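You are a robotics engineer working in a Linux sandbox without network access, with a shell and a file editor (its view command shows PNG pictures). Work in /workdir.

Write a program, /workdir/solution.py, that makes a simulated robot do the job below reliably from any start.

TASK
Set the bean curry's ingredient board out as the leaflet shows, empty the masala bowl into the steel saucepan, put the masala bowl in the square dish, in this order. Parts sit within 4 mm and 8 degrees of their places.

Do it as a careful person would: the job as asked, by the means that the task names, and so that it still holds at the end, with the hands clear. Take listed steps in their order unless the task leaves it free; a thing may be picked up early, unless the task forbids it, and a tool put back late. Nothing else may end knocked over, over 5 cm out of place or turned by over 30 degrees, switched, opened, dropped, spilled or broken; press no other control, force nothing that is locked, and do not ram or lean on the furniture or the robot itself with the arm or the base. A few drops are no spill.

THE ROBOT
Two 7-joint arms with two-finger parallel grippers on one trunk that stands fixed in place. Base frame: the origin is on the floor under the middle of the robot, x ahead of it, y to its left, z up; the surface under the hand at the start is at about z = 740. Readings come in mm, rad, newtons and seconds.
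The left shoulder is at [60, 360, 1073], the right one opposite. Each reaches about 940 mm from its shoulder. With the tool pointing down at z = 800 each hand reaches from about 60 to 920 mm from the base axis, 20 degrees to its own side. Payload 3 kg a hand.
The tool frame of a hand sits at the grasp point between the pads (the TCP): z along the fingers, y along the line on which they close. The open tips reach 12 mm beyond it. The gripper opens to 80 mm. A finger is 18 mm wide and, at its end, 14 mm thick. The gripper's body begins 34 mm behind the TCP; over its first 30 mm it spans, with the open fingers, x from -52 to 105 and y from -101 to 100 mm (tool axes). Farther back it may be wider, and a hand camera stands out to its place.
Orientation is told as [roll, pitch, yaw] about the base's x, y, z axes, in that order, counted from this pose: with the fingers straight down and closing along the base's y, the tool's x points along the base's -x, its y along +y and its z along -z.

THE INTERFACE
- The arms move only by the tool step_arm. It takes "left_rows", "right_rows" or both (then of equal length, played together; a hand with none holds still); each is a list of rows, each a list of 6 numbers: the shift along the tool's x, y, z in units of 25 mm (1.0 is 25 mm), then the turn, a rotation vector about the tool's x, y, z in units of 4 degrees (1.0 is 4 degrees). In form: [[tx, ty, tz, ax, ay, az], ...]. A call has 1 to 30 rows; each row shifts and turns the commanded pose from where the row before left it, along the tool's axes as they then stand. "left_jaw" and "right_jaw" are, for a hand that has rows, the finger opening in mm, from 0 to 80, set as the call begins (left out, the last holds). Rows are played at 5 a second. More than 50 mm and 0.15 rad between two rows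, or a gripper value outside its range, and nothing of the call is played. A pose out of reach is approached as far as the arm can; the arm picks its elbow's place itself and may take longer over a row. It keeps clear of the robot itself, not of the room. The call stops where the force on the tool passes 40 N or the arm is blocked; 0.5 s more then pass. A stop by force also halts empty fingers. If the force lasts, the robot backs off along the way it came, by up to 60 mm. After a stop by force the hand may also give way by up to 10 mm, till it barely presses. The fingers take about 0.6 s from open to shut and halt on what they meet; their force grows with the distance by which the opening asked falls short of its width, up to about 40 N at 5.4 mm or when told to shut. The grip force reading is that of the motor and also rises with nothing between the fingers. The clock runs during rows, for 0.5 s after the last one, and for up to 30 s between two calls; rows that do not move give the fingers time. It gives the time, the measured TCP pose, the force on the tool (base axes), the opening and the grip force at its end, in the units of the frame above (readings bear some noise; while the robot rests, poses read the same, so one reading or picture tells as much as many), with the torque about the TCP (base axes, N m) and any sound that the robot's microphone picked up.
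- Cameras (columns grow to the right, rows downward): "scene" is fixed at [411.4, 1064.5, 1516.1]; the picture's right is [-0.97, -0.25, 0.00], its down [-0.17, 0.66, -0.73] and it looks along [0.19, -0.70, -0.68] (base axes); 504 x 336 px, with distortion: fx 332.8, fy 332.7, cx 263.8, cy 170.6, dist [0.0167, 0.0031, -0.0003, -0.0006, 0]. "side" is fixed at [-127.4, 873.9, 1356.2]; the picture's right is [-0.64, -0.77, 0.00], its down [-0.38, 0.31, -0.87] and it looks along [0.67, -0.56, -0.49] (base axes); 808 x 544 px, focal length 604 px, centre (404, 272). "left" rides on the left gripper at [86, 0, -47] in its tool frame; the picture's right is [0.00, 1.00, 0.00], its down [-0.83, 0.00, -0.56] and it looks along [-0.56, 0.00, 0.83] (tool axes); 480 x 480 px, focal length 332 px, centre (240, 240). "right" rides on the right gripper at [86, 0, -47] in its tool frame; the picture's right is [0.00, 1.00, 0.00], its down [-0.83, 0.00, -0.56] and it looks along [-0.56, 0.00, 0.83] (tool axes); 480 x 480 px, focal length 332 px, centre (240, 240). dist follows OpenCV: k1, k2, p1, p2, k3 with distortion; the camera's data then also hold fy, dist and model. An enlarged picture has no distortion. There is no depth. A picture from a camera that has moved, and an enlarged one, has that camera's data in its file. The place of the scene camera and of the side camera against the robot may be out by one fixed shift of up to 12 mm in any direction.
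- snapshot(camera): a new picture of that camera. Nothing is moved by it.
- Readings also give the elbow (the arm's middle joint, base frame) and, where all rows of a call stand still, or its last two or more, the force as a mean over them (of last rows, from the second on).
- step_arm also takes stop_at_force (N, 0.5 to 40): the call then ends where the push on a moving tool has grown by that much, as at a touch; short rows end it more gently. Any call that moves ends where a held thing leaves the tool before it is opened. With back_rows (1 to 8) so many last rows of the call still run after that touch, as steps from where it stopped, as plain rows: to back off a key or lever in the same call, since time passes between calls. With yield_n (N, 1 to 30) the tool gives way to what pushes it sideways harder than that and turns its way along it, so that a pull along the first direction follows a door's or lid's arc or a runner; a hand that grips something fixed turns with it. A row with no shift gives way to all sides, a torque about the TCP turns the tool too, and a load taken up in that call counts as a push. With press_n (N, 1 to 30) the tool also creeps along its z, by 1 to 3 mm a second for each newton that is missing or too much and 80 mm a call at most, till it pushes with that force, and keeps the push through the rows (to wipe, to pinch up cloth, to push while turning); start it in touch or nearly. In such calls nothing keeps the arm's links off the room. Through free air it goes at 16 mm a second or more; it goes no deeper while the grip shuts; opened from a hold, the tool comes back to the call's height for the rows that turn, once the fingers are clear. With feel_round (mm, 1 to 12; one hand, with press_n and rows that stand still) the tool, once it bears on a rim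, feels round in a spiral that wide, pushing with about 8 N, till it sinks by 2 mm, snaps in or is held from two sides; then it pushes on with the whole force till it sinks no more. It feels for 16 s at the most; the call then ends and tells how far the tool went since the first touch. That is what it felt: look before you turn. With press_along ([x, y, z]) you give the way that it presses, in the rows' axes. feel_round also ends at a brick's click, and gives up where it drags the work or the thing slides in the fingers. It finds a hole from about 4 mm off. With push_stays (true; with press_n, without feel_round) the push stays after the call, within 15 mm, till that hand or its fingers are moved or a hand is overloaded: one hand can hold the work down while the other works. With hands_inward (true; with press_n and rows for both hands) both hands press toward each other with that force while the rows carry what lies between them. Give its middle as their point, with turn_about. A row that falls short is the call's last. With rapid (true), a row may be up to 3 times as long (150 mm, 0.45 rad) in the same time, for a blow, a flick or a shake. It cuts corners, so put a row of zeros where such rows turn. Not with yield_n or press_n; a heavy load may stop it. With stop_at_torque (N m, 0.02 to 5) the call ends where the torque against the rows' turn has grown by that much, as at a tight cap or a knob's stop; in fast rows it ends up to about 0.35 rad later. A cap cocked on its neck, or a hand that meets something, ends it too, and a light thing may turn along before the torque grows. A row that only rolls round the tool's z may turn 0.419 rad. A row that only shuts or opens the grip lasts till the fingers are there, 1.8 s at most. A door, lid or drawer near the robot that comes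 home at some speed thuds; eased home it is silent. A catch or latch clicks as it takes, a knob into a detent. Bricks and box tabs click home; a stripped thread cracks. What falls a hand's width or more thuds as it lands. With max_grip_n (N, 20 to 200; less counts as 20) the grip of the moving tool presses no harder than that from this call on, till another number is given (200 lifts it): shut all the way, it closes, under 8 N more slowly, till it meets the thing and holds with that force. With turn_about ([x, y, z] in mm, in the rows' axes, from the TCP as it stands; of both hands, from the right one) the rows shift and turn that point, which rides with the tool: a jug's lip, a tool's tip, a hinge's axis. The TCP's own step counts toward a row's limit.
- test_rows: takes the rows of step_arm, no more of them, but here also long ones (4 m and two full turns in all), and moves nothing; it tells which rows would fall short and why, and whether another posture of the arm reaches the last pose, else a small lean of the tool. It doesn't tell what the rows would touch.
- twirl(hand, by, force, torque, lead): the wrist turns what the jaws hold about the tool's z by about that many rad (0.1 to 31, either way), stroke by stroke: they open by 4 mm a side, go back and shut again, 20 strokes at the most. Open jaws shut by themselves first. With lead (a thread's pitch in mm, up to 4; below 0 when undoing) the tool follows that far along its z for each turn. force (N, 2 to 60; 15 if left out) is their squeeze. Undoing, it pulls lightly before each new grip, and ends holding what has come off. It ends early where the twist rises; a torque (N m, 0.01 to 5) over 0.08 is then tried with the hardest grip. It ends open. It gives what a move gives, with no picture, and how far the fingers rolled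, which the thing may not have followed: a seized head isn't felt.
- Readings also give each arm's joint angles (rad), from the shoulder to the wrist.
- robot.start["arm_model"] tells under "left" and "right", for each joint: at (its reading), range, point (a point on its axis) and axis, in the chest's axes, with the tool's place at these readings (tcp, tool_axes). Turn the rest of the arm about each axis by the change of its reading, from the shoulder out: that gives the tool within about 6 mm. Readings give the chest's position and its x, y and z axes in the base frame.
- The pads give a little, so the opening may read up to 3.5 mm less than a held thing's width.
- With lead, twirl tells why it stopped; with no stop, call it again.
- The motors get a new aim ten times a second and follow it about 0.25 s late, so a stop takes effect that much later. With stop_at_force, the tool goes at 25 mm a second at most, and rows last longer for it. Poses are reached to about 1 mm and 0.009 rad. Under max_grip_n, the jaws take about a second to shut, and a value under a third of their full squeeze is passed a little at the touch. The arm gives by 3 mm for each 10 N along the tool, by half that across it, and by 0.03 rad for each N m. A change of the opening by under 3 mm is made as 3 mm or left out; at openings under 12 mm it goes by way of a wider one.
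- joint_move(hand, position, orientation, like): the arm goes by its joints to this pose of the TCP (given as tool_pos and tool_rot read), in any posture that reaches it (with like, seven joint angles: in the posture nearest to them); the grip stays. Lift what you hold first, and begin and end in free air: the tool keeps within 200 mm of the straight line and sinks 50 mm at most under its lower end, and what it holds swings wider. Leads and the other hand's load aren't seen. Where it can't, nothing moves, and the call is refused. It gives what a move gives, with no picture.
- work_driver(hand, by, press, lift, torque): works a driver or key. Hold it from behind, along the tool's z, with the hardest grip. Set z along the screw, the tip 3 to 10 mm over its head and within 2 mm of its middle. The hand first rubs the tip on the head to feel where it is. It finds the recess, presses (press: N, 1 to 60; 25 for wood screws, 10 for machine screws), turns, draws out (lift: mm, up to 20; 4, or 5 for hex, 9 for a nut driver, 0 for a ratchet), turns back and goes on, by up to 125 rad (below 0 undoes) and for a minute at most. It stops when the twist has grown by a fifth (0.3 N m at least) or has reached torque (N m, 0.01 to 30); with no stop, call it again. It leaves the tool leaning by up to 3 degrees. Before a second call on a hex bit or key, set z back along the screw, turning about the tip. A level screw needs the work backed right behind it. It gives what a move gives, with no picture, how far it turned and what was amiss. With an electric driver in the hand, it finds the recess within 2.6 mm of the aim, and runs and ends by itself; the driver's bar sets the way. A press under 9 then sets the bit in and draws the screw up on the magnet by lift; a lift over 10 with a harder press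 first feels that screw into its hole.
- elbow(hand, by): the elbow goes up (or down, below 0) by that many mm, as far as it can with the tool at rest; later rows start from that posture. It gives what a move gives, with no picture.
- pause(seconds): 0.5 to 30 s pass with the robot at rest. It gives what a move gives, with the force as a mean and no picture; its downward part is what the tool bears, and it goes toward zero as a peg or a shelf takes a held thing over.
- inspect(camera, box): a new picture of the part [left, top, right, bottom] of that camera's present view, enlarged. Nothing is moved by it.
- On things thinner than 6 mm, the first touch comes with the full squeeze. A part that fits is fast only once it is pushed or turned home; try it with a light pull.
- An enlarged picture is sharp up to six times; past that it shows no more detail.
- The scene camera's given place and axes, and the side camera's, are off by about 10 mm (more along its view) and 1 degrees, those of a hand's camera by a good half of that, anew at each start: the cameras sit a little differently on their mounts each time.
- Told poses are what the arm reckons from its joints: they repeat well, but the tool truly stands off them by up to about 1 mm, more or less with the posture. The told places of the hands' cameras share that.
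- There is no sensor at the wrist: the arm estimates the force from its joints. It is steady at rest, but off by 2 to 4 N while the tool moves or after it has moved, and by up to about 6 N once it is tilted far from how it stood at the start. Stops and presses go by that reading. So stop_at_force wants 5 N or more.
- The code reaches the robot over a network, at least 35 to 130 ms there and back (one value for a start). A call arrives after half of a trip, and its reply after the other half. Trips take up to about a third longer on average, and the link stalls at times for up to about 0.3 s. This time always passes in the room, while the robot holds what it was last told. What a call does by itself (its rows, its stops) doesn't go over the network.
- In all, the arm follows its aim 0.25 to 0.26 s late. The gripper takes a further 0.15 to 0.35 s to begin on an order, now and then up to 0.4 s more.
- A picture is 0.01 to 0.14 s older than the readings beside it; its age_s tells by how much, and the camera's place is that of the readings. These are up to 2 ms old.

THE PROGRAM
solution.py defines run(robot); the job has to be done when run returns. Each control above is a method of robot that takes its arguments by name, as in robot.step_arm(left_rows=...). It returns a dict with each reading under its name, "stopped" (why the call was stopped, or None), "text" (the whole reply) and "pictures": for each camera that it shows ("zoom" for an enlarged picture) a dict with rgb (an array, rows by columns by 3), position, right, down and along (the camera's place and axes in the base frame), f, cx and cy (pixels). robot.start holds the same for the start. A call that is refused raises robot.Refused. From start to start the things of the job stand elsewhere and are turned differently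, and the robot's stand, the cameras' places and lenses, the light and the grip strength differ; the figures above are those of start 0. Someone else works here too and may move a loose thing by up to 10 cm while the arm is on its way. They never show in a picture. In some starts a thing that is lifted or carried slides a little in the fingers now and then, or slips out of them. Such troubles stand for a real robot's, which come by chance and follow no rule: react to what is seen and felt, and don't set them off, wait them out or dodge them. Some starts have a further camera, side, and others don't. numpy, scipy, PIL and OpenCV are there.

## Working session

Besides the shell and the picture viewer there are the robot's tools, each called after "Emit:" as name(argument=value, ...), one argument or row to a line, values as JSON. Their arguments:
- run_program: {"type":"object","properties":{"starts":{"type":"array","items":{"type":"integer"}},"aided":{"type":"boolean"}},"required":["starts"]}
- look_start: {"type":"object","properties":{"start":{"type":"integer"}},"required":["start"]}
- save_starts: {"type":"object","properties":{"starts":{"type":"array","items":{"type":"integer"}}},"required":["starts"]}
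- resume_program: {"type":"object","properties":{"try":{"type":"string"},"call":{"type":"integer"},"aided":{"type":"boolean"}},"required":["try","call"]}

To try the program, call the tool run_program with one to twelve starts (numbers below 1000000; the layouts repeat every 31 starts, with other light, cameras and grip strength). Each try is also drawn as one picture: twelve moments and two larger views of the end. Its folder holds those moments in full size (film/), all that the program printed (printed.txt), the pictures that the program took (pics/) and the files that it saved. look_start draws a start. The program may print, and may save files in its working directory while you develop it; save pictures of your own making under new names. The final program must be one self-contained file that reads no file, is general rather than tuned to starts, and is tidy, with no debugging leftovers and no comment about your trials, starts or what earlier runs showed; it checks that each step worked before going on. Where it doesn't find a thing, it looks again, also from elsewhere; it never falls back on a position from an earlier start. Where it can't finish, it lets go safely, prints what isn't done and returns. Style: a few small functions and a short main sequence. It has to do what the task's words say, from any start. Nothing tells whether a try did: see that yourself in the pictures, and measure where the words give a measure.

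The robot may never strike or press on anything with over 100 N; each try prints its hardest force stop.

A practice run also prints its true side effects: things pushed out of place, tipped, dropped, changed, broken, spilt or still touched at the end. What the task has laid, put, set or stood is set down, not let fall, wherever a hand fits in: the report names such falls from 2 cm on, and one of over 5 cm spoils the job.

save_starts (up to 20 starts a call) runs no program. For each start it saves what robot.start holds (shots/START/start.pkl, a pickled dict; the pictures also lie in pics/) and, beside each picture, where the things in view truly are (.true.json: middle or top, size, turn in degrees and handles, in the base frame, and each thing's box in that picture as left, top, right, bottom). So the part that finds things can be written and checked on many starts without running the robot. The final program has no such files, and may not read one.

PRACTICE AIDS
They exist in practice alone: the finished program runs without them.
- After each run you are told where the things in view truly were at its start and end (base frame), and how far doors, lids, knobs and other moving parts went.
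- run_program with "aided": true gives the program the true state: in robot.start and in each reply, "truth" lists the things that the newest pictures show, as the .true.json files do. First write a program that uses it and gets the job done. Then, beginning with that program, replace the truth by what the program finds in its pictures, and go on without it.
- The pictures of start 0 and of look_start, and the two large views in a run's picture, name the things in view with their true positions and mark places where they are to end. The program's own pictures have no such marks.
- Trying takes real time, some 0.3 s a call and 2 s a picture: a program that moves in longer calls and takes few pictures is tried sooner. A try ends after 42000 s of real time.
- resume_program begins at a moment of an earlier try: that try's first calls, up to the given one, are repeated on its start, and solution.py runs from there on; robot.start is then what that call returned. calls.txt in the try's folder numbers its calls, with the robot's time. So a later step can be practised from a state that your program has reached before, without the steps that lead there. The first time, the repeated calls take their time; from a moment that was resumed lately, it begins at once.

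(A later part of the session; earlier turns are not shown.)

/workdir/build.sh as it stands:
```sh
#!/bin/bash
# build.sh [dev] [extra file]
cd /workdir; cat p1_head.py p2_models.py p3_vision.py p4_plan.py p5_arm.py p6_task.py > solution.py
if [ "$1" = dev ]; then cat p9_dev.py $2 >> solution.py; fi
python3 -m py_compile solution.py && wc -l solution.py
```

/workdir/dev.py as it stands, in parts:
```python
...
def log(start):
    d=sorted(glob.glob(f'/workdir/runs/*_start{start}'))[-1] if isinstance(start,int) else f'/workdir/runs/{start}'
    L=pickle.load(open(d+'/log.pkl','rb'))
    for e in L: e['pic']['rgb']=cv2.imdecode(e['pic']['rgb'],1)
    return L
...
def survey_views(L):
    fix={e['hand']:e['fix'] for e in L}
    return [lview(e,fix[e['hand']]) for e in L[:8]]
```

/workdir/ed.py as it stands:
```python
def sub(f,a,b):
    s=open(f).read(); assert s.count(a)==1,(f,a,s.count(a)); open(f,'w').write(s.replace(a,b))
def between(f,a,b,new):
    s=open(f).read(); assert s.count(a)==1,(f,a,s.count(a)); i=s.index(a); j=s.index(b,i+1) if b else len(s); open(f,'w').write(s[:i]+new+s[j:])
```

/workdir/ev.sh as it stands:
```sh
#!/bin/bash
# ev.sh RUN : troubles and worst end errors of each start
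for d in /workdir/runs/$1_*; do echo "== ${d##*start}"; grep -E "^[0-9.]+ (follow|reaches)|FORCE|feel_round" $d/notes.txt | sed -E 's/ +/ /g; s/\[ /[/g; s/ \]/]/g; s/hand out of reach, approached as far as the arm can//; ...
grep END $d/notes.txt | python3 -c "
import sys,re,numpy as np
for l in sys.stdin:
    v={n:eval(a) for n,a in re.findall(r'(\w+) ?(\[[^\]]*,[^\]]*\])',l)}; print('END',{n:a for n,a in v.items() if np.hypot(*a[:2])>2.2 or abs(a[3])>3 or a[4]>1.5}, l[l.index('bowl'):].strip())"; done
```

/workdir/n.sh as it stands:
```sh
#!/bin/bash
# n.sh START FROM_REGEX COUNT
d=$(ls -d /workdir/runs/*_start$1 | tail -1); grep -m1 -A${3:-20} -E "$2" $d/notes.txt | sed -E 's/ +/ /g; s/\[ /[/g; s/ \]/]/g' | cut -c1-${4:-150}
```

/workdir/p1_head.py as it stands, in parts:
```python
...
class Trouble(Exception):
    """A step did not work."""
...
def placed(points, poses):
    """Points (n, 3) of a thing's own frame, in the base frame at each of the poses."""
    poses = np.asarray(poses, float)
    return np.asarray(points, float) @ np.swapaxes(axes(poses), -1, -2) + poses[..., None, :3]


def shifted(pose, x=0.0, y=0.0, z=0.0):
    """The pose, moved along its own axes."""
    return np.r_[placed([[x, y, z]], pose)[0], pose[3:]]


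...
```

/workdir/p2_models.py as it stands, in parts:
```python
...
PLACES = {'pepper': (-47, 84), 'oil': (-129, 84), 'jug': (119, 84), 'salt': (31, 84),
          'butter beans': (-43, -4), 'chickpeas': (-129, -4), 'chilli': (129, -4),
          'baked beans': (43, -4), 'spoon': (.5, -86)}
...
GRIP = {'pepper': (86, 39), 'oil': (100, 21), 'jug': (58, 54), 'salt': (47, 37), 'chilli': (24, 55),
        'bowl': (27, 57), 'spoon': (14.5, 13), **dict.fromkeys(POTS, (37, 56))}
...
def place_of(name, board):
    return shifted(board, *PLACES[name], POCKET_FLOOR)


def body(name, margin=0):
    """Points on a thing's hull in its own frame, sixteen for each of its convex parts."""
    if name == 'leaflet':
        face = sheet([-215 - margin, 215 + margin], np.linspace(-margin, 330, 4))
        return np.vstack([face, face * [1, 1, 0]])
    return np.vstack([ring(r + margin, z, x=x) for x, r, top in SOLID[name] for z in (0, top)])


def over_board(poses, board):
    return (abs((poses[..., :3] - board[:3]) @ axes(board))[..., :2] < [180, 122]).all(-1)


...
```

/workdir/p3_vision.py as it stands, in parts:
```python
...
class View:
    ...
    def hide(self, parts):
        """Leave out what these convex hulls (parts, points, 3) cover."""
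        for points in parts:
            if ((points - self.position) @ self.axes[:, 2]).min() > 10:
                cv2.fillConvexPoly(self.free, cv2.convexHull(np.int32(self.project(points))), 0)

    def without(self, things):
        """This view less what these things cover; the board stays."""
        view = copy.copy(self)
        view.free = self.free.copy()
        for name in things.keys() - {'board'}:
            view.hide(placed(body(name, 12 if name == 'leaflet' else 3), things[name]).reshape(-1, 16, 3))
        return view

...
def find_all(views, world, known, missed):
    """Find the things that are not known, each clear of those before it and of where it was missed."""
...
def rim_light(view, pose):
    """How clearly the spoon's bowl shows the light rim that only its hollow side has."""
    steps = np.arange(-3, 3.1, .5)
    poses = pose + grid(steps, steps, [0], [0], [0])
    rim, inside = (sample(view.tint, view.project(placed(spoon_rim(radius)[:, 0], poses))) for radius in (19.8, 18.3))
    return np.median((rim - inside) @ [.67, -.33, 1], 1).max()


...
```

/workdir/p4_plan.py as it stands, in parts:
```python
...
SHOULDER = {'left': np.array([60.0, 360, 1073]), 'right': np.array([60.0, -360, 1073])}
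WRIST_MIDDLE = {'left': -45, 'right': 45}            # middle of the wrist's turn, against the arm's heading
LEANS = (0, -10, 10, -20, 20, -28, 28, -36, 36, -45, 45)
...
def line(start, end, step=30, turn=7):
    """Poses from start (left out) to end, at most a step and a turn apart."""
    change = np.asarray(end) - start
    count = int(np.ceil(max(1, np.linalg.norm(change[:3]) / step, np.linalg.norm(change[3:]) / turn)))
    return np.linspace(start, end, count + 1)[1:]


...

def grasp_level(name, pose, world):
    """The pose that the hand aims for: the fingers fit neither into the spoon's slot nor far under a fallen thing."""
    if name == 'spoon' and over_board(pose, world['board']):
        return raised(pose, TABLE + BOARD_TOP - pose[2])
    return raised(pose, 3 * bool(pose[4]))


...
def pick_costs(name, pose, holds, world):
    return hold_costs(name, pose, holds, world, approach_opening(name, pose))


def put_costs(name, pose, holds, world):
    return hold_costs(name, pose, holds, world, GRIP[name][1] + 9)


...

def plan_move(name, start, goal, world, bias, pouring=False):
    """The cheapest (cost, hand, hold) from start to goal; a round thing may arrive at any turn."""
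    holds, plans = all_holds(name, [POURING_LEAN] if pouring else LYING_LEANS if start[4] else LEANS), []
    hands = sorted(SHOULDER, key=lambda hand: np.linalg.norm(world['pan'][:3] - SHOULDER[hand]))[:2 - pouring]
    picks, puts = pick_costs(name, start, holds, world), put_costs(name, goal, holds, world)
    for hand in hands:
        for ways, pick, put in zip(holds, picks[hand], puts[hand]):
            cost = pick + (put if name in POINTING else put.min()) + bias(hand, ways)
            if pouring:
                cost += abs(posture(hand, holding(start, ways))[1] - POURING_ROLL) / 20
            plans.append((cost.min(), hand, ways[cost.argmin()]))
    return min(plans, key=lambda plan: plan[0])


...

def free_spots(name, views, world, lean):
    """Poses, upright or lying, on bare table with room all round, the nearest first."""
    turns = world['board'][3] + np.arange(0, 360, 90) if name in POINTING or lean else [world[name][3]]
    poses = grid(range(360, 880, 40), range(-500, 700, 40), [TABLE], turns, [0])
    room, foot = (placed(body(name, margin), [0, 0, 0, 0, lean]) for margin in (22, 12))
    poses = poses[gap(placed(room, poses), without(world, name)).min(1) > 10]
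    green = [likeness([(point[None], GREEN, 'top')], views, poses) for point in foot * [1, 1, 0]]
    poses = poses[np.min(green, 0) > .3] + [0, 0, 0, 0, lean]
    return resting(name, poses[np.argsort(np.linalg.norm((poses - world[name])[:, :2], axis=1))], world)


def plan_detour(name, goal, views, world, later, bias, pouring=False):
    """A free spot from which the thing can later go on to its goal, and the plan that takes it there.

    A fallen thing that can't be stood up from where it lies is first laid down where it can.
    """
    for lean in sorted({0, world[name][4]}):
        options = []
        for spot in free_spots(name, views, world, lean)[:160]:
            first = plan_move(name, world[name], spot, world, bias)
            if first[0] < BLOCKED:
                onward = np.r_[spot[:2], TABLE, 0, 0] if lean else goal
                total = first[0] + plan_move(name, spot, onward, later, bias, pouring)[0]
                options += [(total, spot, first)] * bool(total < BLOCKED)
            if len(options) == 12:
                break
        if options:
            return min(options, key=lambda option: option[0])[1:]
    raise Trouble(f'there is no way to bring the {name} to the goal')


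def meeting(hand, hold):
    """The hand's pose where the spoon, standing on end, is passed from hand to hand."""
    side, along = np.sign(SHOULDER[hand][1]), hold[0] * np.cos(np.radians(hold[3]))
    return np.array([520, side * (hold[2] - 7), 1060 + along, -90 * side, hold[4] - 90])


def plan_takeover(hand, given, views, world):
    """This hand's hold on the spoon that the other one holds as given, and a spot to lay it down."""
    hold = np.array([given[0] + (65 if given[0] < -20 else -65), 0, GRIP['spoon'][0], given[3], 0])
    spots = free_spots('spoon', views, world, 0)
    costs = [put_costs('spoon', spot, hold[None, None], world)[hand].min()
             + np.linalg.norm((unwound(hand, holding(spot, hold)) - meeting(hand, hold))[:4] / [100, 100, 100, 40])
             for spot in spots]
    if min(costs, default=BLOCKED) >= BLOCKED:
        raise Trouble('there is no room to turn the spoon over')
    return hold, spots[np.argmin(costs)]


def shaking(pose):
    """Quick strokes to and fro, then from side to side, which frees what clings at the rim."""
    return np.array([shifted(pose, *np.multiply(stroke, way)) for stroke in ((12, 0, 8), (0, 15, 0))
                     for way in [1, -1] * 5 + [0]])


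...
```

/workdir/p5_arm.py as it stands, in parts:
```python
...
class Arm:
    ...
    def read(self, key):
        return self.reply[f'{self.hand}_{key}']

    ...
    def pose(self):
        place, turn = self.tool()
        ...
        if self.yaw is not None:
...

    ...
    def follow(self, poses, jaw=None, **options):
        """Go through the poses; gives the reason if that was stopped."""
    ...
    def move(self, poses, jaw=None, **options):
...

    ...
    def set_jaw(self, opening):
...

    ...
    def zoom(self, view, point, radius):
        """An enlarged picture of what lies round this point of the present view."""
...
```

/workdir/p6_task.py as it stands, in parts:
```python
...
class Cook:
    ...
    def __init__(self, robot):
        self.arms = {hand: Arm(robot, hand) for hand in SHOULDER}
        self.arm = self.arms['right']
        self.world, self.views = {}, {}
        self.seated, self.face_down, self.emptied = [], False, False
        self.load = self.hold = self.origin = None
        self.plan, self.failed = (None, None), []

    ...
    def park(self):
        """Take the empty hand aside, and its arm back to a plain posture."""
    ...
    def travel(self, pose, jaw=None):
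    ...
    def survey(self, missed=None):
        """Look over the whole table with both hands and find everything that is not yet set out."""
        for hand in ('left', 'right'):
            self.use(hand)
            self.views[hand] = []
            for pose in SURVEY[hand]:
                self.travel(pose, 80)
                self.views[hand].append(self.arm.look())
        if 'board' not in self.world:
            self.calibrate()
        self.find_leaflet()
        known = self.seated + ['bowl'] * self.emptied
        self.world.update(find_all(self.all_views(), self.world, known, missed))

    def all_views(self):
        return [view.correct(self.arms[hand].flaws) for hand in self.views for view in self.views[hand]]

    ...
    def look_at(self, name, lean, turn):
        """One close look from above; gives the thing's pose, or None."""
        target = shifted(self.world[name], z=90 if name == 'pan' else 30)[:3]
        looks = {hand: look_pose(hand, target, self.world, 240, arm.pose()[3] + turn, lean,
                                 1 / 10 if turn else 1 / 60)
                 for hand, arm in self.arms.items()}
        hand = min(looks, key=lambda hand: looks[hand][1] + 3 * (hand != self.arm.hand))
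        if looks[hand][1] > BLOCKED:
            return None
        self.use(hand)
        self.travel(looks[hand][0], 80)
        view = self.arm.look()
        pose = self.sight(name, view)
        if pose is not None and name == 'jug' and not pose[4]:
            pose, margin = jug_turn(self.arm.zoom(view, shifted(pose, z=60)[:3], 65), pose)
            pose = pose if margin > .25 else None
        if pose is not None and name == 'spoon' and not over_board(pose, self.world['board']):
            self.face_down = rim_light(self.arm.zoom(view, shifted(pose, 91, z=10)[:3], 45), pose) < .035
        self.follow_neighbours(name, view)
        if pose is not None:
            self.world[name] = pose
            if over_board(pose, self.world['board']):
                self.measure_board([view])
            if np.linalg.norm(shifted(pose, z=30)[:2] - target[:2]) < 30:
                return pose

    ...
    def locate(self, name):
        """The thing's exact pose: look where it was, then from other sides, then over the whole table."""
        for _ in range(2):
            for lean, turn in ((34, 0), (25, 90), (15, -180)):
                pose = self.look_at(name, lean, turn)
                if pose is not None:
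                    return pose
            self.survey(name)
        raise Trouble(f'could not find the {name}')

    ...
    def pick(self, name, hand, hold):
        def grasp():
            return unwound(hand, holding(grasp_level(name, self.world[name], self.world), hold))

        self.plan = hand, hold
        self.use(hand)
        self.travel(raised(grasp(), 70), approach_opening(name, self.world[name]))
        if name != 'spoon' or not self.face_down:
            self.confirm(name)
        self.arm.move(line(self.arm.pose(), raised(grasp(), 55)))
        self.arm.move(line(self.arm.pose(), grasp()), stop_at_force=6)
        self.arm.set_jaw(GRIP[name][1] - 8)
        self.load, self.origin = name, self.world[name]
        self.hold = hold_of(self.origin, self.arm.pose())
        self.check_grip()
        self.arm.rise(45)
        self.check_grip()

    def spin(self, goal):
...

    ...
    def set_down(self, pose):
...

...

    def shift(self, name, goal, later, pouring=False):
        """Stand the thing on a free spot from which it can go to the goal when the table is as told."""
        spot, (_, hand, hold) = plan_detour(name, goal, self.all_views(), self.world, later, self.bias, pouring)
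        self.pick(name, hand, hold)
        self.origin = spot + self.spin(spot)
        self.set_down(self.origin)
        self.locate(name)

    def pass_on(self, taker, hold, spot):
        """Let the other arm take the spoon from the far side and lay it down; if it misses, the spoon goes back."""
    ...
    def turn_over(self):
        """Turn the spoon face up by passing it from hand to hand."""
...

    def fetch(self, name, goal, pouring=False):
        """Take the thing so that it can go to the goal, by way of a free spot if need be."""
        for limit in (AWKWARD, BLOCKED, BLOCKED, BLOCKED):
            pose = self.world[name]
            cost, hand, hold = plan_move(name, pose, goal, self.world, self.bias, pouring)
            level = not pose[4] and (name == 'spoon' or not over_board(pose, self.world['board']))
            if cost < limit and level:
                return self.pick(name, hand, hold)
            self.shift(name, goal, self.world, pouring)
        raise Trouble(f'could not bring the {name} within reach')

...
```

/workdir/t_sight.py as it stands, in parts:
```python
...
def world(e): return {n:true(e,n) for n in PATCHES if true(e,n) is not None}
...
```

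```bash
cd /workdir && grep -h rim_light runs/028_*/notes.txt | awk '{print $4, $NF}' | tr '\n' ';'; echo; ./ev.sh 028 | grep -v END; cat > e1.py <<'EOF'
from ed import *
sub('p3_vision.py', """    def without(self, things):""", """    def without(self, things, margin=3):""")
sub('p3_vision.py', "view.hide(placed(body(name, 12 if name == 'leaflet' else 3), things[name]).reshape(-1, 16, 3))", "view.hide(placed(body(name, 12 if name == 'leaflet' else margin), things[name]).reshape(-1, 16, 3))")
sub('p6_task.py', """        self.world.update(find_all(self.all_views(), self.world, known, missed))
""", """        self.world.update(find_all(self.all_views(), self.world, known, missed))
        for view in self.all_views():                          # what is set out will leave bare table behind
            view.tint *= view.without({name: self.world[name] for name in PLACES}, 12).free
""")
EOF
python3 e1.py; cat > t1.py <<'EOF'
from dev import *
import re,time
for d in sorted(glob.glob('runs/02[356]_*')):
    L=log(d[5:]); V=survey_views(L); W0=L[20]['world']
    for v in V: v.tint*=v.without({n:W0[n] for n in PLACES},12).free
    k=next(i for i,e in enumerate(L) if len(e['seated'])==8); W=L[k+1]['world']
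    t0=time.time(); c,hand,hold=plan_move('spoon',W['spoon'],W['spoon'],W,lambda h,w:0)
    o='left' if hand=='right' else 'right'
    try: h,spot=plan_takeover(o,hold,V,W); r=(spot.round().tolist(),round(put_costs('spoon',spot,h[None,None],W)[o].min()),round(plan_move('spoon',spot,place_of('spoon',W['board']),W,lambda h,w:0)[0]))
    except Trouble as x: r=x
    print(int(d[-3:])%31,hand[0],hold[[0,3,4]].round().tolist(),round(c),r,len(free_spots('spoon',V,W,0)))
EOF
python3 t1.py
```

```text
0.121 0.];0.006 0.];0.122 0.];0.004 179.];0.058 0.];0.059 0.];0.125 0.];0.003 179.];-0.005 179.];0.076 0.];0.08 0.];0.091 0.];0.006 177.];0.007 177.];0.1 0.];0.105 0.];0.119 0.];0.1 0.];0.101 0.];0.101 0.];0.109 0.];0.105 0.];
== 161
== 163
== 172
== 176
0 l [20.0, 180.0, -10.0] 3 ([720.0, -380.0, 740.0, 176.0, 0.0], 5, 1034) 266
1 l [20.0, 0.0, 0.0] 1 ([760.0, -100.0, 740.0, 92.0, 0.0], 7, 15) 328
2 l [0.0, 0.0, 0.0] 4 ([640.0, -380.0, 740.0, -1.0, 0.0], 6, 1013) 321
3 r [-50.0, 0.0, 0.0] 14 ([720.0, 220.0, 740.0, -90.0, 0.0], 1, 10) 330
4 l [-30.0, 0.0, 0.0] 7 ([520.0, -140.0, 740.0, 0.0, 0.0], 1, 10) 310
5 l [20.0, 0.0, 0.0] 1 ([480.0, 20.0, 740.0, 90.0, 0.0], 5, 1018) 260
6 l [0.0, 0.0, 0.0] 4 ([600.0, -420.0, 740.0, 0.0, 0.0], 6, 1020) 320
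7 l [20.0, 180.0, 36.0] 10 ([840.0, -140.0, 740.0, -2.0, 0.0], 12, 1024) 282
8 l [-80.0, 0.0, 0.0] 14 there is no room to turn the spoon over 236
9 l [-40.0, 0.0, 0.0] 9 ([600.0, -420.0, 740.0, 1.0, 0.0], 1, 1014) 276
10 l [-50.0, 0.0, 0.0] 9 ([640.0, -380.0, 740.0, 1.0, 0.0], 0, 1014) 272
11 l [-90.0, 0.0, 0.0] 26 ([640.0, -500.0, 740.0, 88.0, 0.0], 4, 1012) 245
12 l [-50.0, 0.0, 0.0] 12 ([480.0, 140.0, 740.0, 85.0, 0.0], 1, 24) 256
13 l [-70.0, 0.0, 10.0] 19 ([520.0, -380.0, 740.0, -5.0, 0.0], 2, 1013) 385
14 l [-60.0, 0.0, 0.0] 11 ([640.0, -460.0, 740.0, -1.0, 0.0], 2, 1016) 246
15 l [-50.0, 0.0, 0.0] 10 ([720.0, -460.0, 740.0, -0.0, 0.0], 1, 1014) 272
16 l [-50.0, 0.0, 0.0] 11 ([480.0, 180.0, 740.0, 91.0, 0.0], 1, 28) 274
17 r [-90.0, 180.0, 45.0] 28 ([520.0, 340.0, 740.0, 88.0, 0.0], 4, 14) 344
18 l [-80.0, 0.0, 10.0] 20 ([720.0, -60.0, 740.0, 88.0, 0.0], 3, 1022) 399
19 r [0.0, 180.0, 0.0] 4 ([520.0, 300.0, 740.0, 93.0, 0.0], 6, 14) 361
20 l [-60.0, 0.0, 0.0] 12 ([800.0, -100.0, 740.0, 95.0, 0.0], 14, 1030) 300
21 l [0.0, 0.0, 0.0] 4 ([440.0, 300.0, 740.0, 90.0, 0.0], 6, 17) 242
22 r [-80.0, 180.0, 0.0] 15 ([720.0, 180.0, 740.0, 94.0, 0.0], 3, 18) 328
23 l [50.0, 0.0, 28.0] 33 ([640.0, -460.0, 740.0, 7.0, 0.0], 2, 1020) 358
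24 l [40.0, 0.0, 0.0] 4 ([600.0, -460.0, 740.0, -2.0, 0.0], 4, 1016) 292
25 l [-50.0, 0.0, 0.0] 11 ([560.0, -500.0, 740.0, 0.0, 0.0], 1, 1016) 314
26 l [-60.0, 0.0, 0.0] 12 ([640.0, -460.0, 740.0, 90.0, 0.0], 2, 1012) 289
27 l [20.0, 180.0, 0.0] 0 ([520.0, -500.0, 740.0, 183.0, 0.0], 5, 1010) 282
28 l [-90.0, 0.0, 0.0] 17 ([680.0, -500.0, 740.0, 1.0, 0.0], 3, 1022) 291
29 l [-90.0, 0.0, 0.0] 17 ([520.0, -500.0, 740.0, -3.0, 0.0], 3, 1015) 336
30 l [-70.0, 0.0, 0.0] 14 ([560.0, -420.0, 740.0, 0.0, 0.0], 2, 1014) 342
0 l [20.0, 180.0, 0.0] 2 ([520.0, -380.0, 740.0, 176.0, 0.0], 5, 1011) 276
1 l [20.0, 0.0, 0.0] 1 ([560.0, -500.0, 740.0, 362.0, 0.0], 4, 10) 326
2 l [0.0, 0.0, 0.0] 4 ([680.0, -380.0, 740.0, -1.0, 0.0], 7, 1014) 320
3 r [-50.0, 180.0, 0.0] 13 ([640.0, 300.0, 740.0, 180.0, 0.0], 1, 13) 326
5 l [20.0, 0.0, 0.0] 1 ([480.0, 20.0, 740.0, 91.0, 0.0], 5, 1018) 264
```

```bash
cd /workdir; cat > t1.py <<'EOF'
from dev import *
import re,time
for d in sorted(glob.glob('runs/02[356]_*'))[:31]:
    L=log(d[5:]); V=survey_views(L); W0=L[20]['world']
    for v in V: v.tint*=v.without({n:W0[n] for n in PLACES},12).free
    k=next(i for i,e in enumerate(L) if len(e['seated'])==8); W=dict(L[k+1]['world']); b=lambda h,w:0
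    c,hand,hold=plan_move('spoon',W['spoon'],W['spoon'],W,b); goal=place_of('spoon',W['board'])
    o='left' if hand=='right' else 'right'
    try:
        h,spot=plan_takeover(o,hold,V,W); W['spoon']=spot
        if plan_move('spoon',spot,goal,W,b)[0]<1000: continue
        t0=time.time(); s,f=plan_detour('spoon',goal,V,W,W,b); r=(s[[0,1,3]].round().tolist(),round(f[0]),round(time.time()-t0))
    except Trouble as x: r=x
    print(int(d[-3:])%31,r,end='; ',flush=True)
EOF
python3 t1.py; ./build.sh dev
```

```text
0 ([800.0, 20.0, -4.0], 18, 19); 1 ([760.0, -100.0, 272.0], 3, 4); 2 there is no way to bring the spoon to the goal; 5 ([480.0, 220.0, 90.0], 1, 3); 6 ([840.0, -60.0, 0.0], 19, 16); 7 ([760.0, 140.0, -92.0], 37, 5); 8 there is no room to turn the spoon over; 9 there is no way to bring the spoon to the goal; 10 ([480.0, 260.0, 91.0], 7, 19); 11 ([480.0, 380.0, 88.0], 22, 14); 13 ([800.0, -60.0, 175.0], 7, 19); 14 ([760.0, -140.0, -1.0], 27, 16); 15 ([480.0, 380.0, 90.0], 37, 16); 18 ([760.0, 220.0, -92.0], 23, 6); 20 ([760.0, 100.0, 95.0], 36, 15); 23 ([480.0, 380.0, 97.0], 33, 15); 24 there is no way to bring the spoon to the goal; 25 ([440.0, 340.0, -90.0], 15, 15); 26 there is no way to bring the spoon to the goal; 27 ([760.0, 60.0, -87.0], 39, 16); 28 there is no way to bring the spoon to the goal; 29 ([760.0, -20.0, -93.0], 18, 15); 30 ([800.0, -20.0, -90.0], 18, 19); 1437 solution.py
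```

Emit:
run_program(
  starts=[155],
  aided=true,
)

```text
start 155: the program ran to its end; ended at 623 s after 429 calls; force stops 0; side effects: none; picture: runs/029_start155/film.png
truly, at the start (base frame, mm): ingredient board middle [568.0, 249.0, 749.0], turned -94.0 degrees; curry spoon middle [417.0, 578.0, 747.0], turned 94.0 degrees; oil cruet middle [758.0, 377.0, 797.0], turned -7.0 degrees; pepper grinder middle [775.0, 276.0, 795.0], turned -3.0 degrees; salt cellar middle [790.0, 546.0, 776.0], turned -102.0 degrees; tomato jug middle [797.0, 142.0, 778.0], turned -179.0 degrees; chickpea pot middle [508.0, 506.0, 765.0], turned -135.0 degrees; butter bean pot middle [542.0, 609.0, 765.0], turned -118.0 degrees; baked bean pot middle [648.0, 618.0, 765.0], turned -63.0 degrees; chilli dish middle [757.0, 471.0, 755.0], turned 178.0 degrees; masala bowl middle [654.0, -31.0, 757.0], turned 20.0 degrees; steel saucepan middle [733.0, -226.0, 795.0], turned -19.0 degrees; saucer top [477.0, -164.0, 744.0], turned -99.0 degrees; cork mat middle [680.0, -178.0, 744.0], turned -98.0 degrees
truly, at the end (base frame, mm): ingredient board middle [568.0, 249.0, 749.0], turned -94.0 degrees; curry spoon middle [481.0, 254.0, 758.0], turned -94.0 degrees; oil cruet middle [661.0, 372.0, 808.0], turned -11.0 degrees; pepper grinder middle [654.0, 290.0, 806.0], turned 3.0 degrees; salt cellar middle [650.0, 212.0, 787.0], turned -86.0 degrees; tomato jug middle [642.0, 114.0, 789.0], turned -94.0 degrees; chickpea pot middle [573.0, 379.0, 776.0], turned -89.0 degrees; butter bean pot middle [567.0, 292.0, 776.0], turned -62.0 degrees; baked bean pot middle [561.0, 206.0, 776.0], turned 123.0 degrees; chilli dish middle [555.0, 120.0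, 766.0], turned -56.0 degrees; masala bowl middle [477.0, -163.0, 761.0], turned -160.0 degrees; steel saucepan middle [733.0, -226.0, 795.0], turned -19.0 degrees; saucer top [477.0, -164.0, 744.0], turned -99.0 degrees
Trouble: the hand does not hold the jug
Done.
```

```bash
cd /workdir && cat > e1.py <<'EOF'
from ed import *
between('p4_plan.py', "def plan_takeover(", "def shaking", "")
sub('p4_plan.py', "WRIST_MIDDLE = {", "OTHER = {'left': 'right', 'right': 'left'}\nWRIST_MIDDLE = {")
sub('p4_plan.py', "def grasp_level(name, pose, world):", '''def passed_on(holds):
    """The holds with which the other hand takes the spoon over."""
    return holds + np.where(holds[..., :1] < -20, 65, -65) * [1, 0, 0, 0, 0]


def grasp_level(name, pose, world):''')
sub('p4_plan.py', "def plan_move(name, start, goal, world, bias, pouring=False):", "def plan_move(name, start, goal, world, bias, pouring=False, passing=False):")
sub('p4_plan.py', """    picks, puts = pick_costs(name, start, holds, world), put_costs(name, goal, holds, world)
    for hand in hands:
        for ways, pick, put in zip(holds, picks[hand], puts[hand]):""", """    picks = pick_costs(name, start, holds, world)
    puts = put_costs(name, goal, passed_on(holds) if passing else holds, world)
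    for hand in hands:
        for ways, pick, put in zip(holds, picks[hand], puts[OTHER[hand] if passing else hand]):""")
sub('p4_plan.py', "def plan_detour(name, goal, views, world, later, bias, pouring=False):", "def plan_detour(name, goal, views, world, later, bias, pouring, passing):")
sub('p4_plan.py', "first = plan_move(name, world[name], spot, world, bias)", "first = plan_move(name, world[name], spot, world, bias, passing=passing)")
between('p6_task.py', "    def shift(self, name, goal, later, pouring=False):", "    def fetch(", '''    def pass_on(self):
        """Let the other hand take the spoon from the far side, which turns it over."""
        giver, taker, hold = self.arm, self.arms[OTHER[self.arm.hand]], passed_on(self.hold)
        self.travel(meeting(giver.hand, self.hold))
        self.arm, self.load = taker, None
        try:
            self.travel(shifted(meeting(taker.hand, hold), z=70), 40)
            taker.move(line(taker.pose(), meeting(taker.hand, hold)), stop_at_force=8)
            taker.set_jaw(GRIP['spoon'][1] - 8)
        finally:
            holder, self.arm = (taker, giver) if taker.read('grip_force') > 8 else (giver, taker)
            self.arm.set_jaw(40)
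            self.arm.follow(line(self.arm.pose(), shifted(self.arm.pose(), z=70)))
            self.park()
            self.arm, self.load = holder, 'spoon'
        if holder is giver:
            raise Trouble('the other hand did not get hold of the spoon')
        self.hold = hold

    def shift(self, name, goal, later, pouring=False):
        """Stand the thing upright on a free spot from which it can go to the goal when the table is as told."""
        spot, (_, hand, hold) = plan_detour(name, goal, self.all_views(), self.world, later, self.bias,
                                            pouring, name == self.face_down)
        self.pick(name, hand, hold)
        if name == self.face_down:
            self.pass_on()
        self.origin = spot + self.spin(spot)
        self.set_down(self.origin)
        self.locate(name)

''')
sub('p6_task.py', """        for _ in range(2):
            if name == 'spoon' and self.face_down:
                self.turn_over()
""", "")
sub('p6_task.py', "        if name != 'spoon' or not self.face_down:\n", "        if name != self.face_down:\n")
sub('p6_task.py', "self.seated, self.face_down, self.emptied = [], False, False", "self.seated, self.face_down, self.emptied = [], None, False")
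sub('p6_task.py', """            self.face_down = rim_light(self.arm.zoom(view, shifted(pose, 91, z=10)[:3], 45), pose) < .035
""", """            rim = rim_light(self.arm.zoom(view, shifted(pose, 91, z=10)[:3], 45), pose)
            self.face_down = name if rim < .03 else None
""")
sub('p6_task.py', """            level = not pose[4] and (name == 'spoon' or not over_board(pose, self.world['board']))
""", """            level = not (self.face_down if name == 'spoon' else pose[4] or over_board(pose, self.world['board']))
""")
EOF
python3 e1.py; cat > t1.py <<'EOF'
from dev import *
import re,time
for d in sorted(glob.glob('runs/02[356]_*'))[:31]:
    L=log(d[5:]); V=survey_views(L); W0=L[20]['world']
    for v in V: v.tint*=v.without({n:W0[n] for n in PLACES},12).free
    k=next(i for i,e in enumerate(L) if len(e['seated'])==8); W=dict(L[k+1]['world']); b=lambda h,w:0
    goal=place_of('spoon',W['board'])
    try:
        t0=time.time(); s,f=plan_detour('spoon',goal,V,W,W,b,False,True); r=(s[[0,1,3]].round().tolist(),f[1][0],int(f[2][4]),round(f[0]),round(time.time()-t0))
    except Trouble as x: r='NO'
    print(int(d[-3:])%31,r,end='; ',flush=True)
EOF
python3 t1.py
```

```text
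0 NO; 1 ([640.0, 220.0, 362.0], 'l', 0, 14, 28); 2 NO; 3 ([560.0, 300.0, -0.0], 'r', 0, 9, 3); 4 NO; 5 ([480.0, 180.0, -90.0], 'l', 0, 7, 7); 6 NO; 7 ([480.0, 420.0, -92.0], 'r', -28, 12, 3); 8 ([680.0, 220.0, 1.0], 'r', -10, 15, 3); 9 NO; 10 ([480.0, 260.0, 91.0], 'l', 0, 12, 15); 11 ([600.0, 300.0, -2.0], 'r', 0, 25, 3); 12 ([680.0, 300.0, -5.0], 'r', -10, 16, 3); 13 NO; 14 NO; 15 ([480.0, 380.0, 90.0], 'l', -28, 49, 15); 16 ([480.0, 220.0, 91.0], 'l', 0, 7, 15); 17 ([560.0, 300.0, 178.0], 'r', 36, 28, 3); 18 NO; 19 ([480.0, 220.0, 3.0], 'r', 0, 5, 3); 20 NO; 21 ([520.0, 180.0, 180.0], 'l', 0, 5, 3); 22 ([600.0, 220.0, 4.0], 'r', 0, 9, 3); 23 NO; 24 NO; 25 ([560.0, 300.0, 0.0], 'r', 0, 9, 3); 26 NO; 27 NO; 28 NO; 29 NO; 30 NO; 
```

```bash
cd /workdir && python3 - <<'EOF'
from ed import *
sub('p4_plan.py', "free_spots(name, views, world, lean)[:160]:", "free_spots(name, views, world, lean):")
sub('t1.py', "    L=log(d[5:])", "    if int(d[-3:])%31 not in (0,2,4,6,9,13,14,18,20,23,24,26,27,28,29,30): continue\n    L=log(d[5:])")
EOF
timeout 570 python3 t1.py
```

```text
0 ([760.0, 60.0, -94.0], 'l', -10, 16, 22); 2 NO; 4 ([520.0, -140.0, 0.0], 'l', 0, 6, 31); 6 ([840.0, -60.0, 0.0], 'l', 0, 15, 31); 9 NO; 13 ([800.0, -60.0, 175.0], 'l', 10, 22, 36); 14 NO; 18 ([720.0, -60.0, -92.0], 'l', -20, 26, 40); 20 ([760.0, 20.0, -85.0], 'l', -10, 27, 28); 23 NO; 24 NO; 26 NO; 27 ([760.0, 60.0, 93.0], 'l', 28, 25, 29); 28 NO; 29 ([760.0, -20.0, -93.0], 'l', 0, 23, 32); 30 ([800.0, -20.0, 90.0], 'l', -20, 42, 34); 
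```

```bash
cd /workdir; cat > x_flip.py <<'EOF'

# ---- practice only: take the spoon once for face down, so that it is turned over twice
_rl = rim_light; ONCE = []
def rim_light(view, pose):
    r = _rl(view, pose)
    if len(COOK[0].seated) == 8 and not ONCE: ONCE.append(1); return 0
    return r
EOF
./build.sh dev x_flip.py; awk 'length>120' p1_head.py p2_models.py p3_vision.py p4_plan.py p5_arm.py p6_task.py
```

```text
1432 solution.py
```

Emit:
run_program(
  starts=[165,175,167,168],
  aided=true,
)

```text
start 165: the program ran to its end; ended at 691 s after 450 calls; force stops 0; side effects: none; picture: runs/030_start165/film.png
truly, at the start (base frame, mm): ingredient board middle [651.0, 149.0, 749.0], turned -89.0 degrees; curry spoon middle [632.0, 383.0, 747.0], turned -3.0 degrees; oil cruet middle [824.0, 313.0, 797.0], turned 2.0 degrees; pepper grinder middle [570.0, 455.0, 795.0], turned -94.0 degrees; salt cellar middle [525.0, 634.0, 776.0], turned -12.0 degrees; tomato jug middle [844.0, 116.0, 778.0], turned -104.0 degrees; chickpea pot middle [630.0, 550.0, 765.0], turned -90.0 degrees; butter bean pot middle [706.0, 502.0, 765.0], turned -93.0 degrees; baked bean pot middle [823.0, 489.0, 765.0], turned 100.0 degrees; chilli dish middle [517.0, 556.0, 755.0], turned -57.0 degrees; masala bowl middle [550.0, -103.0, 757.0], turned 28.0 degrees; steel saucepan middle [827.0, -180.0, 795.0], turned -12.0 degrees; saucer top [528.0, -237.0, 744.0], turned -106.0 degrees
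truly, at the end (base frame, mm): ingredient board middle [651.0, 149.0, 749.0], turned -89.0 degrees; curry spoon middle [564.0, 146.0, 758.0], turned -89.0 degrees; oil cruet middle [732.0, 281.0, 808.0], turned 14.0 degrees; pepper grinder middle [734.0, 199.0, 806.0], turned -86.0 degrees; salt cellar middle [736.0, 121.0, 787.0], turned -111.0 degrees; tomato jug middle [738.0, 22.0, 789.0], turned -90.0 degrees; chickpea pot middle [644.0, 279.0, 776.0], turned 149.0 degrees; butter bean pot middle [647.0, 192.0, 776.0], turned -22.0 degrees; baked bean pot middle [648.0, 107.0, 776.0], turned 111.0 degrees; chilli dish middle [649.0, 20.0, 766.0], turned -95.0 degrees; masala bowl middle [530.0, -241.0, 761.0], turned 28.0 degrees; steel saucepan middle [827.0, -180.0, 795.0], turned -12.0 degrees; saucer top [528.0, -237.0, 744.0], turned -106.0 degrees
Trouble: the left arm did not get there (stopped in row 18 (left hand): the held thing left the tool; the commanded pose is now the measured one)
Trouble: the hand does not hold the spoon
Done.

start 175: the program ran to its end; ended at 751 s after 408 calls; force stops 0; side effects: none; picture: runs/030_start175/film.png
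truly, at the start (base frame, mm): ingredient board middle [543.0, 24.0, 749.0], turned -85.0 degrees; curry spoon middle [562.0, 284.0, 747.0], turned -9.0 degrees; oil cruet middle [753.0, 243.0, 797.0], turned 128.0 degrees; pepper grinder middle [722.0, 92.0, 795.0], turned 106.0 degrees; salt cellar middle [743.0, 487.0, 776.0], turned 141.0 degrees; tomato jug middle [761.0, -33.0, 778.0], turned -64.0 degrees; chickpea pot middle [648.0, 375.0, 765.0], turned -165.0 degrees; butter bean pot middle [532.0, 378.0, 765.0], turned -109.0 degrees; baked bean pot middle [810.0, 353.0, 765.0], turned 157.0 degrees; chilli dish middle [488.0, 520.0, 755.0], turned -72.0 degrees; masala bowl middle [468.0, -251.0, 757.0], turned 111.0 degrees; steel saucepan middle [727.0, -399.0, 789.0], turned -99.0 degrees; saucer top [528.0, -421.0, 744.0], turned -126.0 degrees; cork mat middle [698.0, -272.0, 744.0], turned -90.0 degrees
truly, at the end (base frame, mm): ingredient board middle [543.0, 24.0, 749.0], turned -85.0 degrees; curry spoon middle [662.0, 176.0, 747.0], turned 95.0 degrees; oil cruet middle [616.0, 161.0, 808.0], turned 133.0 degrees; pepper grinder middle [624.0, 79.0, 806.0], turned 121.0 degrees; salt cellar middle [630.0, 1.0, 787.0], turned -175.0 degrees; tomato jug middle [638.0, -99.0, 789.0], turned -85.0 degrees; chickpea pot middle [528.0, 153.0, 776.0], turned -120.0 degrees; butter bean pot middle [535.0, 67.0, 776.0], turned 26.0 degrees; baked bean pot middle [542.0, -18.0, 776.0], turned 131.0 degrees; chilli dish middle [549.0, -104.0, 766.0], turned -78.0 degrees; masala bowl middle [468.0, -251.0, 757.0], turned 111.0 degrees; steel saucepan middle [727.0, -399.0, 789.0], turned -99.0 degrees; saucer top [528.0, -421.0, 744.0], turned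 -126.0 degrees; square dish middle [528.0, -421.0, 746.0], turned -126.0 degrees
Trouble: the left arm did not get there (stopped in row 22 (left hand): the held thing left the tool; the commanded pose is now the measured one)
Trouble: there is no way to bring the spoon to the goal
Trouble: there is no way to bring the spoon to the goal
Trouble: there is no way to bring the spoon to the goal
Trouble: there is no way to bring the spoon to the goal
Trouble: there is no way to bring the spoon to the goal
Not done: set out the spoon, empty the masala bowl, put the bowl in the dish

start 167: the program ran to its end; ended at 783 s after 474 calls; force stops 0; side effects: none; picture: runs/030_start167/film.png
truly, at the start (base frame, mm): ingredient board middle [639.0, 10.0, 749.0], turned -95.0 degrees; curry spoon middle [626.0, 238.0, 747.0], turned 0.0 degrees; oil cruet middle [819.0, -13.0, 797.0], turned -152.0 degrees; pepper grinder middle [675.0, 480.0, 795.0], turned -17.0 degrees; salt cellar middle [573.0, 390.0, 776.0], turned -114.0 degrees; tomato jug middle [864.0, -137.0, 778.0], turned -33.0 degrees; chickpea pot middle [854.0, 284.0, 765.0], turned 141.0 degrees; butter bean pot middle [589.0, 312.0, 765.0], turned -104.0 degrees; baked bean pot middle [723.0, 321.0, 765.0], turned 65.0 degrees; chilli dish middle [836.0, 417.0, 755.0], turned 46.0 degrees; masala bowl middle [522.0, -250.0, 757.0], turned 78.0 degrees; steel saucepan middle [897.0, -371.0, 788.0], turned -33.0 degrees; saucer top [570.0, -417.0, 744.0], turned -80.0 degrees; cork mat middle [744.0, -329.0, 744.0], turned -76.0 degrees; square dish middle [570.0, -417.0, 746.0], turned -80.0 degrees
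truly, at the end (base frame, mm): ingredient board middle [639.0, 10.0, 749.0], turned -95.0 degrees; curry spoon middle [553.0, 16.0, 758.0], turned -95.0 degrees; oil cruet middle [734.0, 132.0, 808.0], turned 103.0 degrees; pepper grinder middle [727.0, 50.0, 806.0], turned -42.0 degrees; salt cellar middle [721.0, -27.0, 787.0], turned -138.0 degrees; tomato jug middle [712.0, -127.0, 789.0], turned -94.0 degrees; chickpea pot middle [646.0, 139.0, 776.0], turned 76.0 degrees; butter bean pot middle [639.0, 53.0, 776.0], turned -108.0 degrees; baked bean pot middle [632.0, -33.0, 776.0], turned 10.0 degrees; chilli dish middle [624.0, -119.0, 766.0], turned 51.0 degrees; masala bowl middle [571.0, -419.0, 761.0], turned 78.0 degrees; steel saucepan middle [897.0, -371.0, 788.0], turned -33.0 degrees; saucer top [570.0, -417.0, 744.0], turned -80.0 degrees; square dish middle [570.0, -417.0, 746.0], turned -80.0 degrees
Done.

start 168: the program ran to its end; ended at 875 s after 532 calls; force stops 0; side effects: none; picture: runs/030_start168/film.png
truly, at the start (base frame, mm): ingredient board middle [516.0, 111.0, 749.0], turned -95.0 degrees; curry spoon middle [526.0, 338.0, 747.0], turned 0.0 degrees; oil cruet middle [616.0, 418.0, 797.0], turned 130.0 degrees; pepper grinder middle [534.0, 419.0, 795.0], turned -177.0 degrees; salt cellar middle [707.0, 503.0, 776.0], turned -94.0 degrees; tomato jug middle [751.0, -4.0, 778.0], turned -35.0 degrees; chickpea pot middle [473.0, 505.0, 765.0], turned -175.0 degrees; butter bean pot middle [415.0, 414.0, 765.0], turned 68.0 degrees; baked bean pot middle [737.0, 364.0, 765.0], turned -64.0 degrees; chilli dish middle [475.0, 608.0, 755.0], turned 63.0 degrees; masala bowl middle [374.0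, -145.0, 757.0], turned -96.0 degrees; steel saucepan middle [674.0, -247.0, 798.0], turned 176.0 degrees; saucer top [443.0, -254.0, 744.0], turned -103.0 degrees; square dish middle [443.0, -254.0, 746.0], turned -103.0 degrees; cork mat middle [633.0, -221.0, 744.0], turned -101.0 degrees
truly, at the end (base frame, mm): ingredient board middle [516.0, 111.0, 749.0], turned -95.0 degrees; curry spoon middle [430.0, 120.0, 758.0], turned -96.0 degrees; oil cruet middle [612.0, 232.0, 808.0], turned 145.0 degrees; pepper grinder middle [603.0, 149.0, 806.0], turned 157.0 degrees; salt cellar middle [596.0, 73.0, 787.0], turned -99.0 degrees; tomato jug middle [589.0, -26.0, 789.0], turned -95.0 degrees; chickpea pot middle [524.0, 241.0, 776.0], turned 80.0 degrees; butter bean pot middle [517.0, 155.0, 776.0], turned -138.0 degrees; baked bean pot middle [508.0, 69.0, 776.0], turned -50.0 degrees; chilli dish middle [500.0, -16.0, 766.0], turned 169.0 degrees; masala bowl middle [444.0, -254.0, 761.0], turned -105.0 degrees; steel saucepan middle [674.0, -247.0, 798.0], turned 176.0 degrees; saucer top [443.0, -254.0, 744.0], turned -103.0 degrees
Trouble: the right arm did not get there (out of reach)
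Trouble: no longer see the bowl at the same place
Trouble: no longer see the bowl at the same place
Done.
```

```bash
cd /workdir && for s in 165 175; do ./n.sh $s "sight .* spoon" 30 175 | grep -v "fit_board\|TROUBLE" | head -14; echo; done; grep -A12 -m1 "out of reach" runs/030_start168/notes.txt | sed -E 's/ +/ /g' | cut -c1-240 | grep -v "^[0-9.]* reaches" | head -5; grep -B1 "no longer" runs/030_start168/notes.txt | sed -E 's/ +/ /g' | cut -c1-140
```

```text
521.0 sight 67 spoon [631.9 383.3 740. 356.9 0.] T [632. 383. 747. -3. 0.] d [-5.5 1.3] ERR [-0.1 0.3 -0.1]
521.0 rim_light 68 0.113 [632. 383. 747. -3. 0.]
521.0 plan_detour spoon [480. 260. 740. 91.3 0.]
559.7 follow [542.1 388.7 799. -3.1 0.1] [541.7 388.7 798.6 -3.1 0.1] stopped in row 3 (left hand): the held thing left the tool; the commanded pose is now the measured one []
566.7 sight 69 spoon [631. 383.6 740. 357.3 0.] T [631. 383. 747. -3. 0.] d [7.2 -0.7] ERR [0. 0.6 0.3]
566.7 rim_light 70 0.103 [631. 383. 747. -3. 0.]
571.5 sight 71 spoon [631.3 383.4 740. 357.2 0.] T [631. 383. 747. -3. 0.] d [0.3 -0.2] ERR [0.3 0.4 0.2]
578.3 pick spoon left [-50. 0. 14.5 0. 0.] [-50.3 -0.2 14.2 -359.8 0.] 12.9 24.2
590.0 lower -0.3
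596.9 sight 74 spoon [563.6 147. 751. -88.2 0.] T [564. 146. 758. -89. 0.] d [-1.5 0.1] ERR [-0.4 1. 0.8]
596.9 is_set spoon [-0.8 -0.6 0. 0.4]
604.0 sight 75 pan [763.6 -167.2 740. 347. 0.] T [763.4 -166.5 795. -12. 0.] d [7.5 1.2] ERR [0.2 -0.7 -0.]
609.6 sight 76 dish [528.9 -236.5 740. -15.8 0.] T [528. -237. 744. -106. 0.] d [-11.4 1.1] ERR [0.9 0.5 0.]
613.6 sight 77 bowl [549.9 -102.1 740. 0. 0.] T [550. -103. 757. 28. 0.] d [-1.8 1.9] ERR [-0.1 0.9 -0.]

446.7 sight 62 spoon [561.1 284.2 740. 350.9 0.] T [562. 284. 747. -9. 0.] d [-7.3 3.1] ERR [-0.9 0.2 -0.1]
446.7 rim_light 63 0.128 [562. 284. 747. -9. 0.]
446.7 plan_detour spoon [760. 20. 740. -85.4 0.]
482.4 pick spoon left [-70. 0. 15.9 180. -10.] [-70.6 -0.5 16.1 -539.6 -10.2] 12.9 23.8
519.4 lower 0.1
527.8 sight 64 spoon [758.9 23. 740. -85.2 0.] T [759. 20. 747. -85. 178.] d [-1.1 3.] ERR [-0.1 3. -0.2]
527.8 rim_light 65 -0.002 [759. 20. 747. -85. 178.]
527.8 plan_detour spoon [760. 180. 740. 94.6 0.]
545.2 pick spoon right [50. 0. 14.5 180. 0.] [49.7 -0.3 13.9 179.6 0.2] 10.9 19.2
576.8 follow [761.5 164.8 778.9 -85.8 0.2] [762.9 165. 930.7 -85.9 0.2] stopped in row 22 (left hand): the held thing left the tool; the commanded pose is now the measured one
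585.2 sight 66 spoon [662.5 173.2 740. 93.8 0.] T [662. 176. 747. 95. 179.] d [-99.5 0.7] ERR [0.5 -2.8 -1.2]
585.2 rim_light 67 -0.007 [662. 176. 747. 95. 179.]
591.1 sight 68 spoon [661.6 174.1 740. 95.7 0.] T [662. 176. 747. 95. 179.] d [-0.9 0.9] ERR [-0.4 -1.9 0.7]
591.1 rim_light 69 0.013 [662. 176. 747. 95. 179.]

724.2 follow [ 442.7 -253.9 845.8 -59.7 -35.1] [ 456.7 -254.8 922.1 -50.7 -35.7] out of reach ['right hand out of reach, approached as far as the arm can: row 3 (row 3: joint 5, 6 at its end (1 is at the shoulder); short by 5.0 mm and 0.052
725.0 follow [ 456.7 -254.8 942.1 -50.7 -35.7] [ 457.1 -255.6 925.5 -50.5 -35.7] out of reach ['right hand out of reach, approached as far as the arm can: row 1 (row 1: joint 5, 6 at its end (1 is at the shoulder); short by 7.0 mm and 0.017
737.7 lower 0.2
751.5 unwind [ -5.9 -37. -10.9 141.2 -6.8 75.1 -13.2]
759.1 sight_glass 79 [ 375.8 -146.2 740. 0. 0. ] (array([-66.8, 107.8]), np.float64(1.16)) ERR [1.8 0.8 0. ]
770.7 sight_glass 81 [ 371.8 -146.2 740. 0. 0. ] (array([-70.6, 107.8]), np.float64(0.68)) ERR [-2.2 0.8 0. ]
770.7 pick TROUBLE no longer see the bowl at the same place
--
796.3 sight_glass 84 [ 373.8 -150.2 740. 0. 0. ] (array([-69.2, 105. ]), np.float64(0.5)) ERR [-0.2 -3.2 0. ]
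796.3 pick TROUBLE no longer see the bowl at the same place
```

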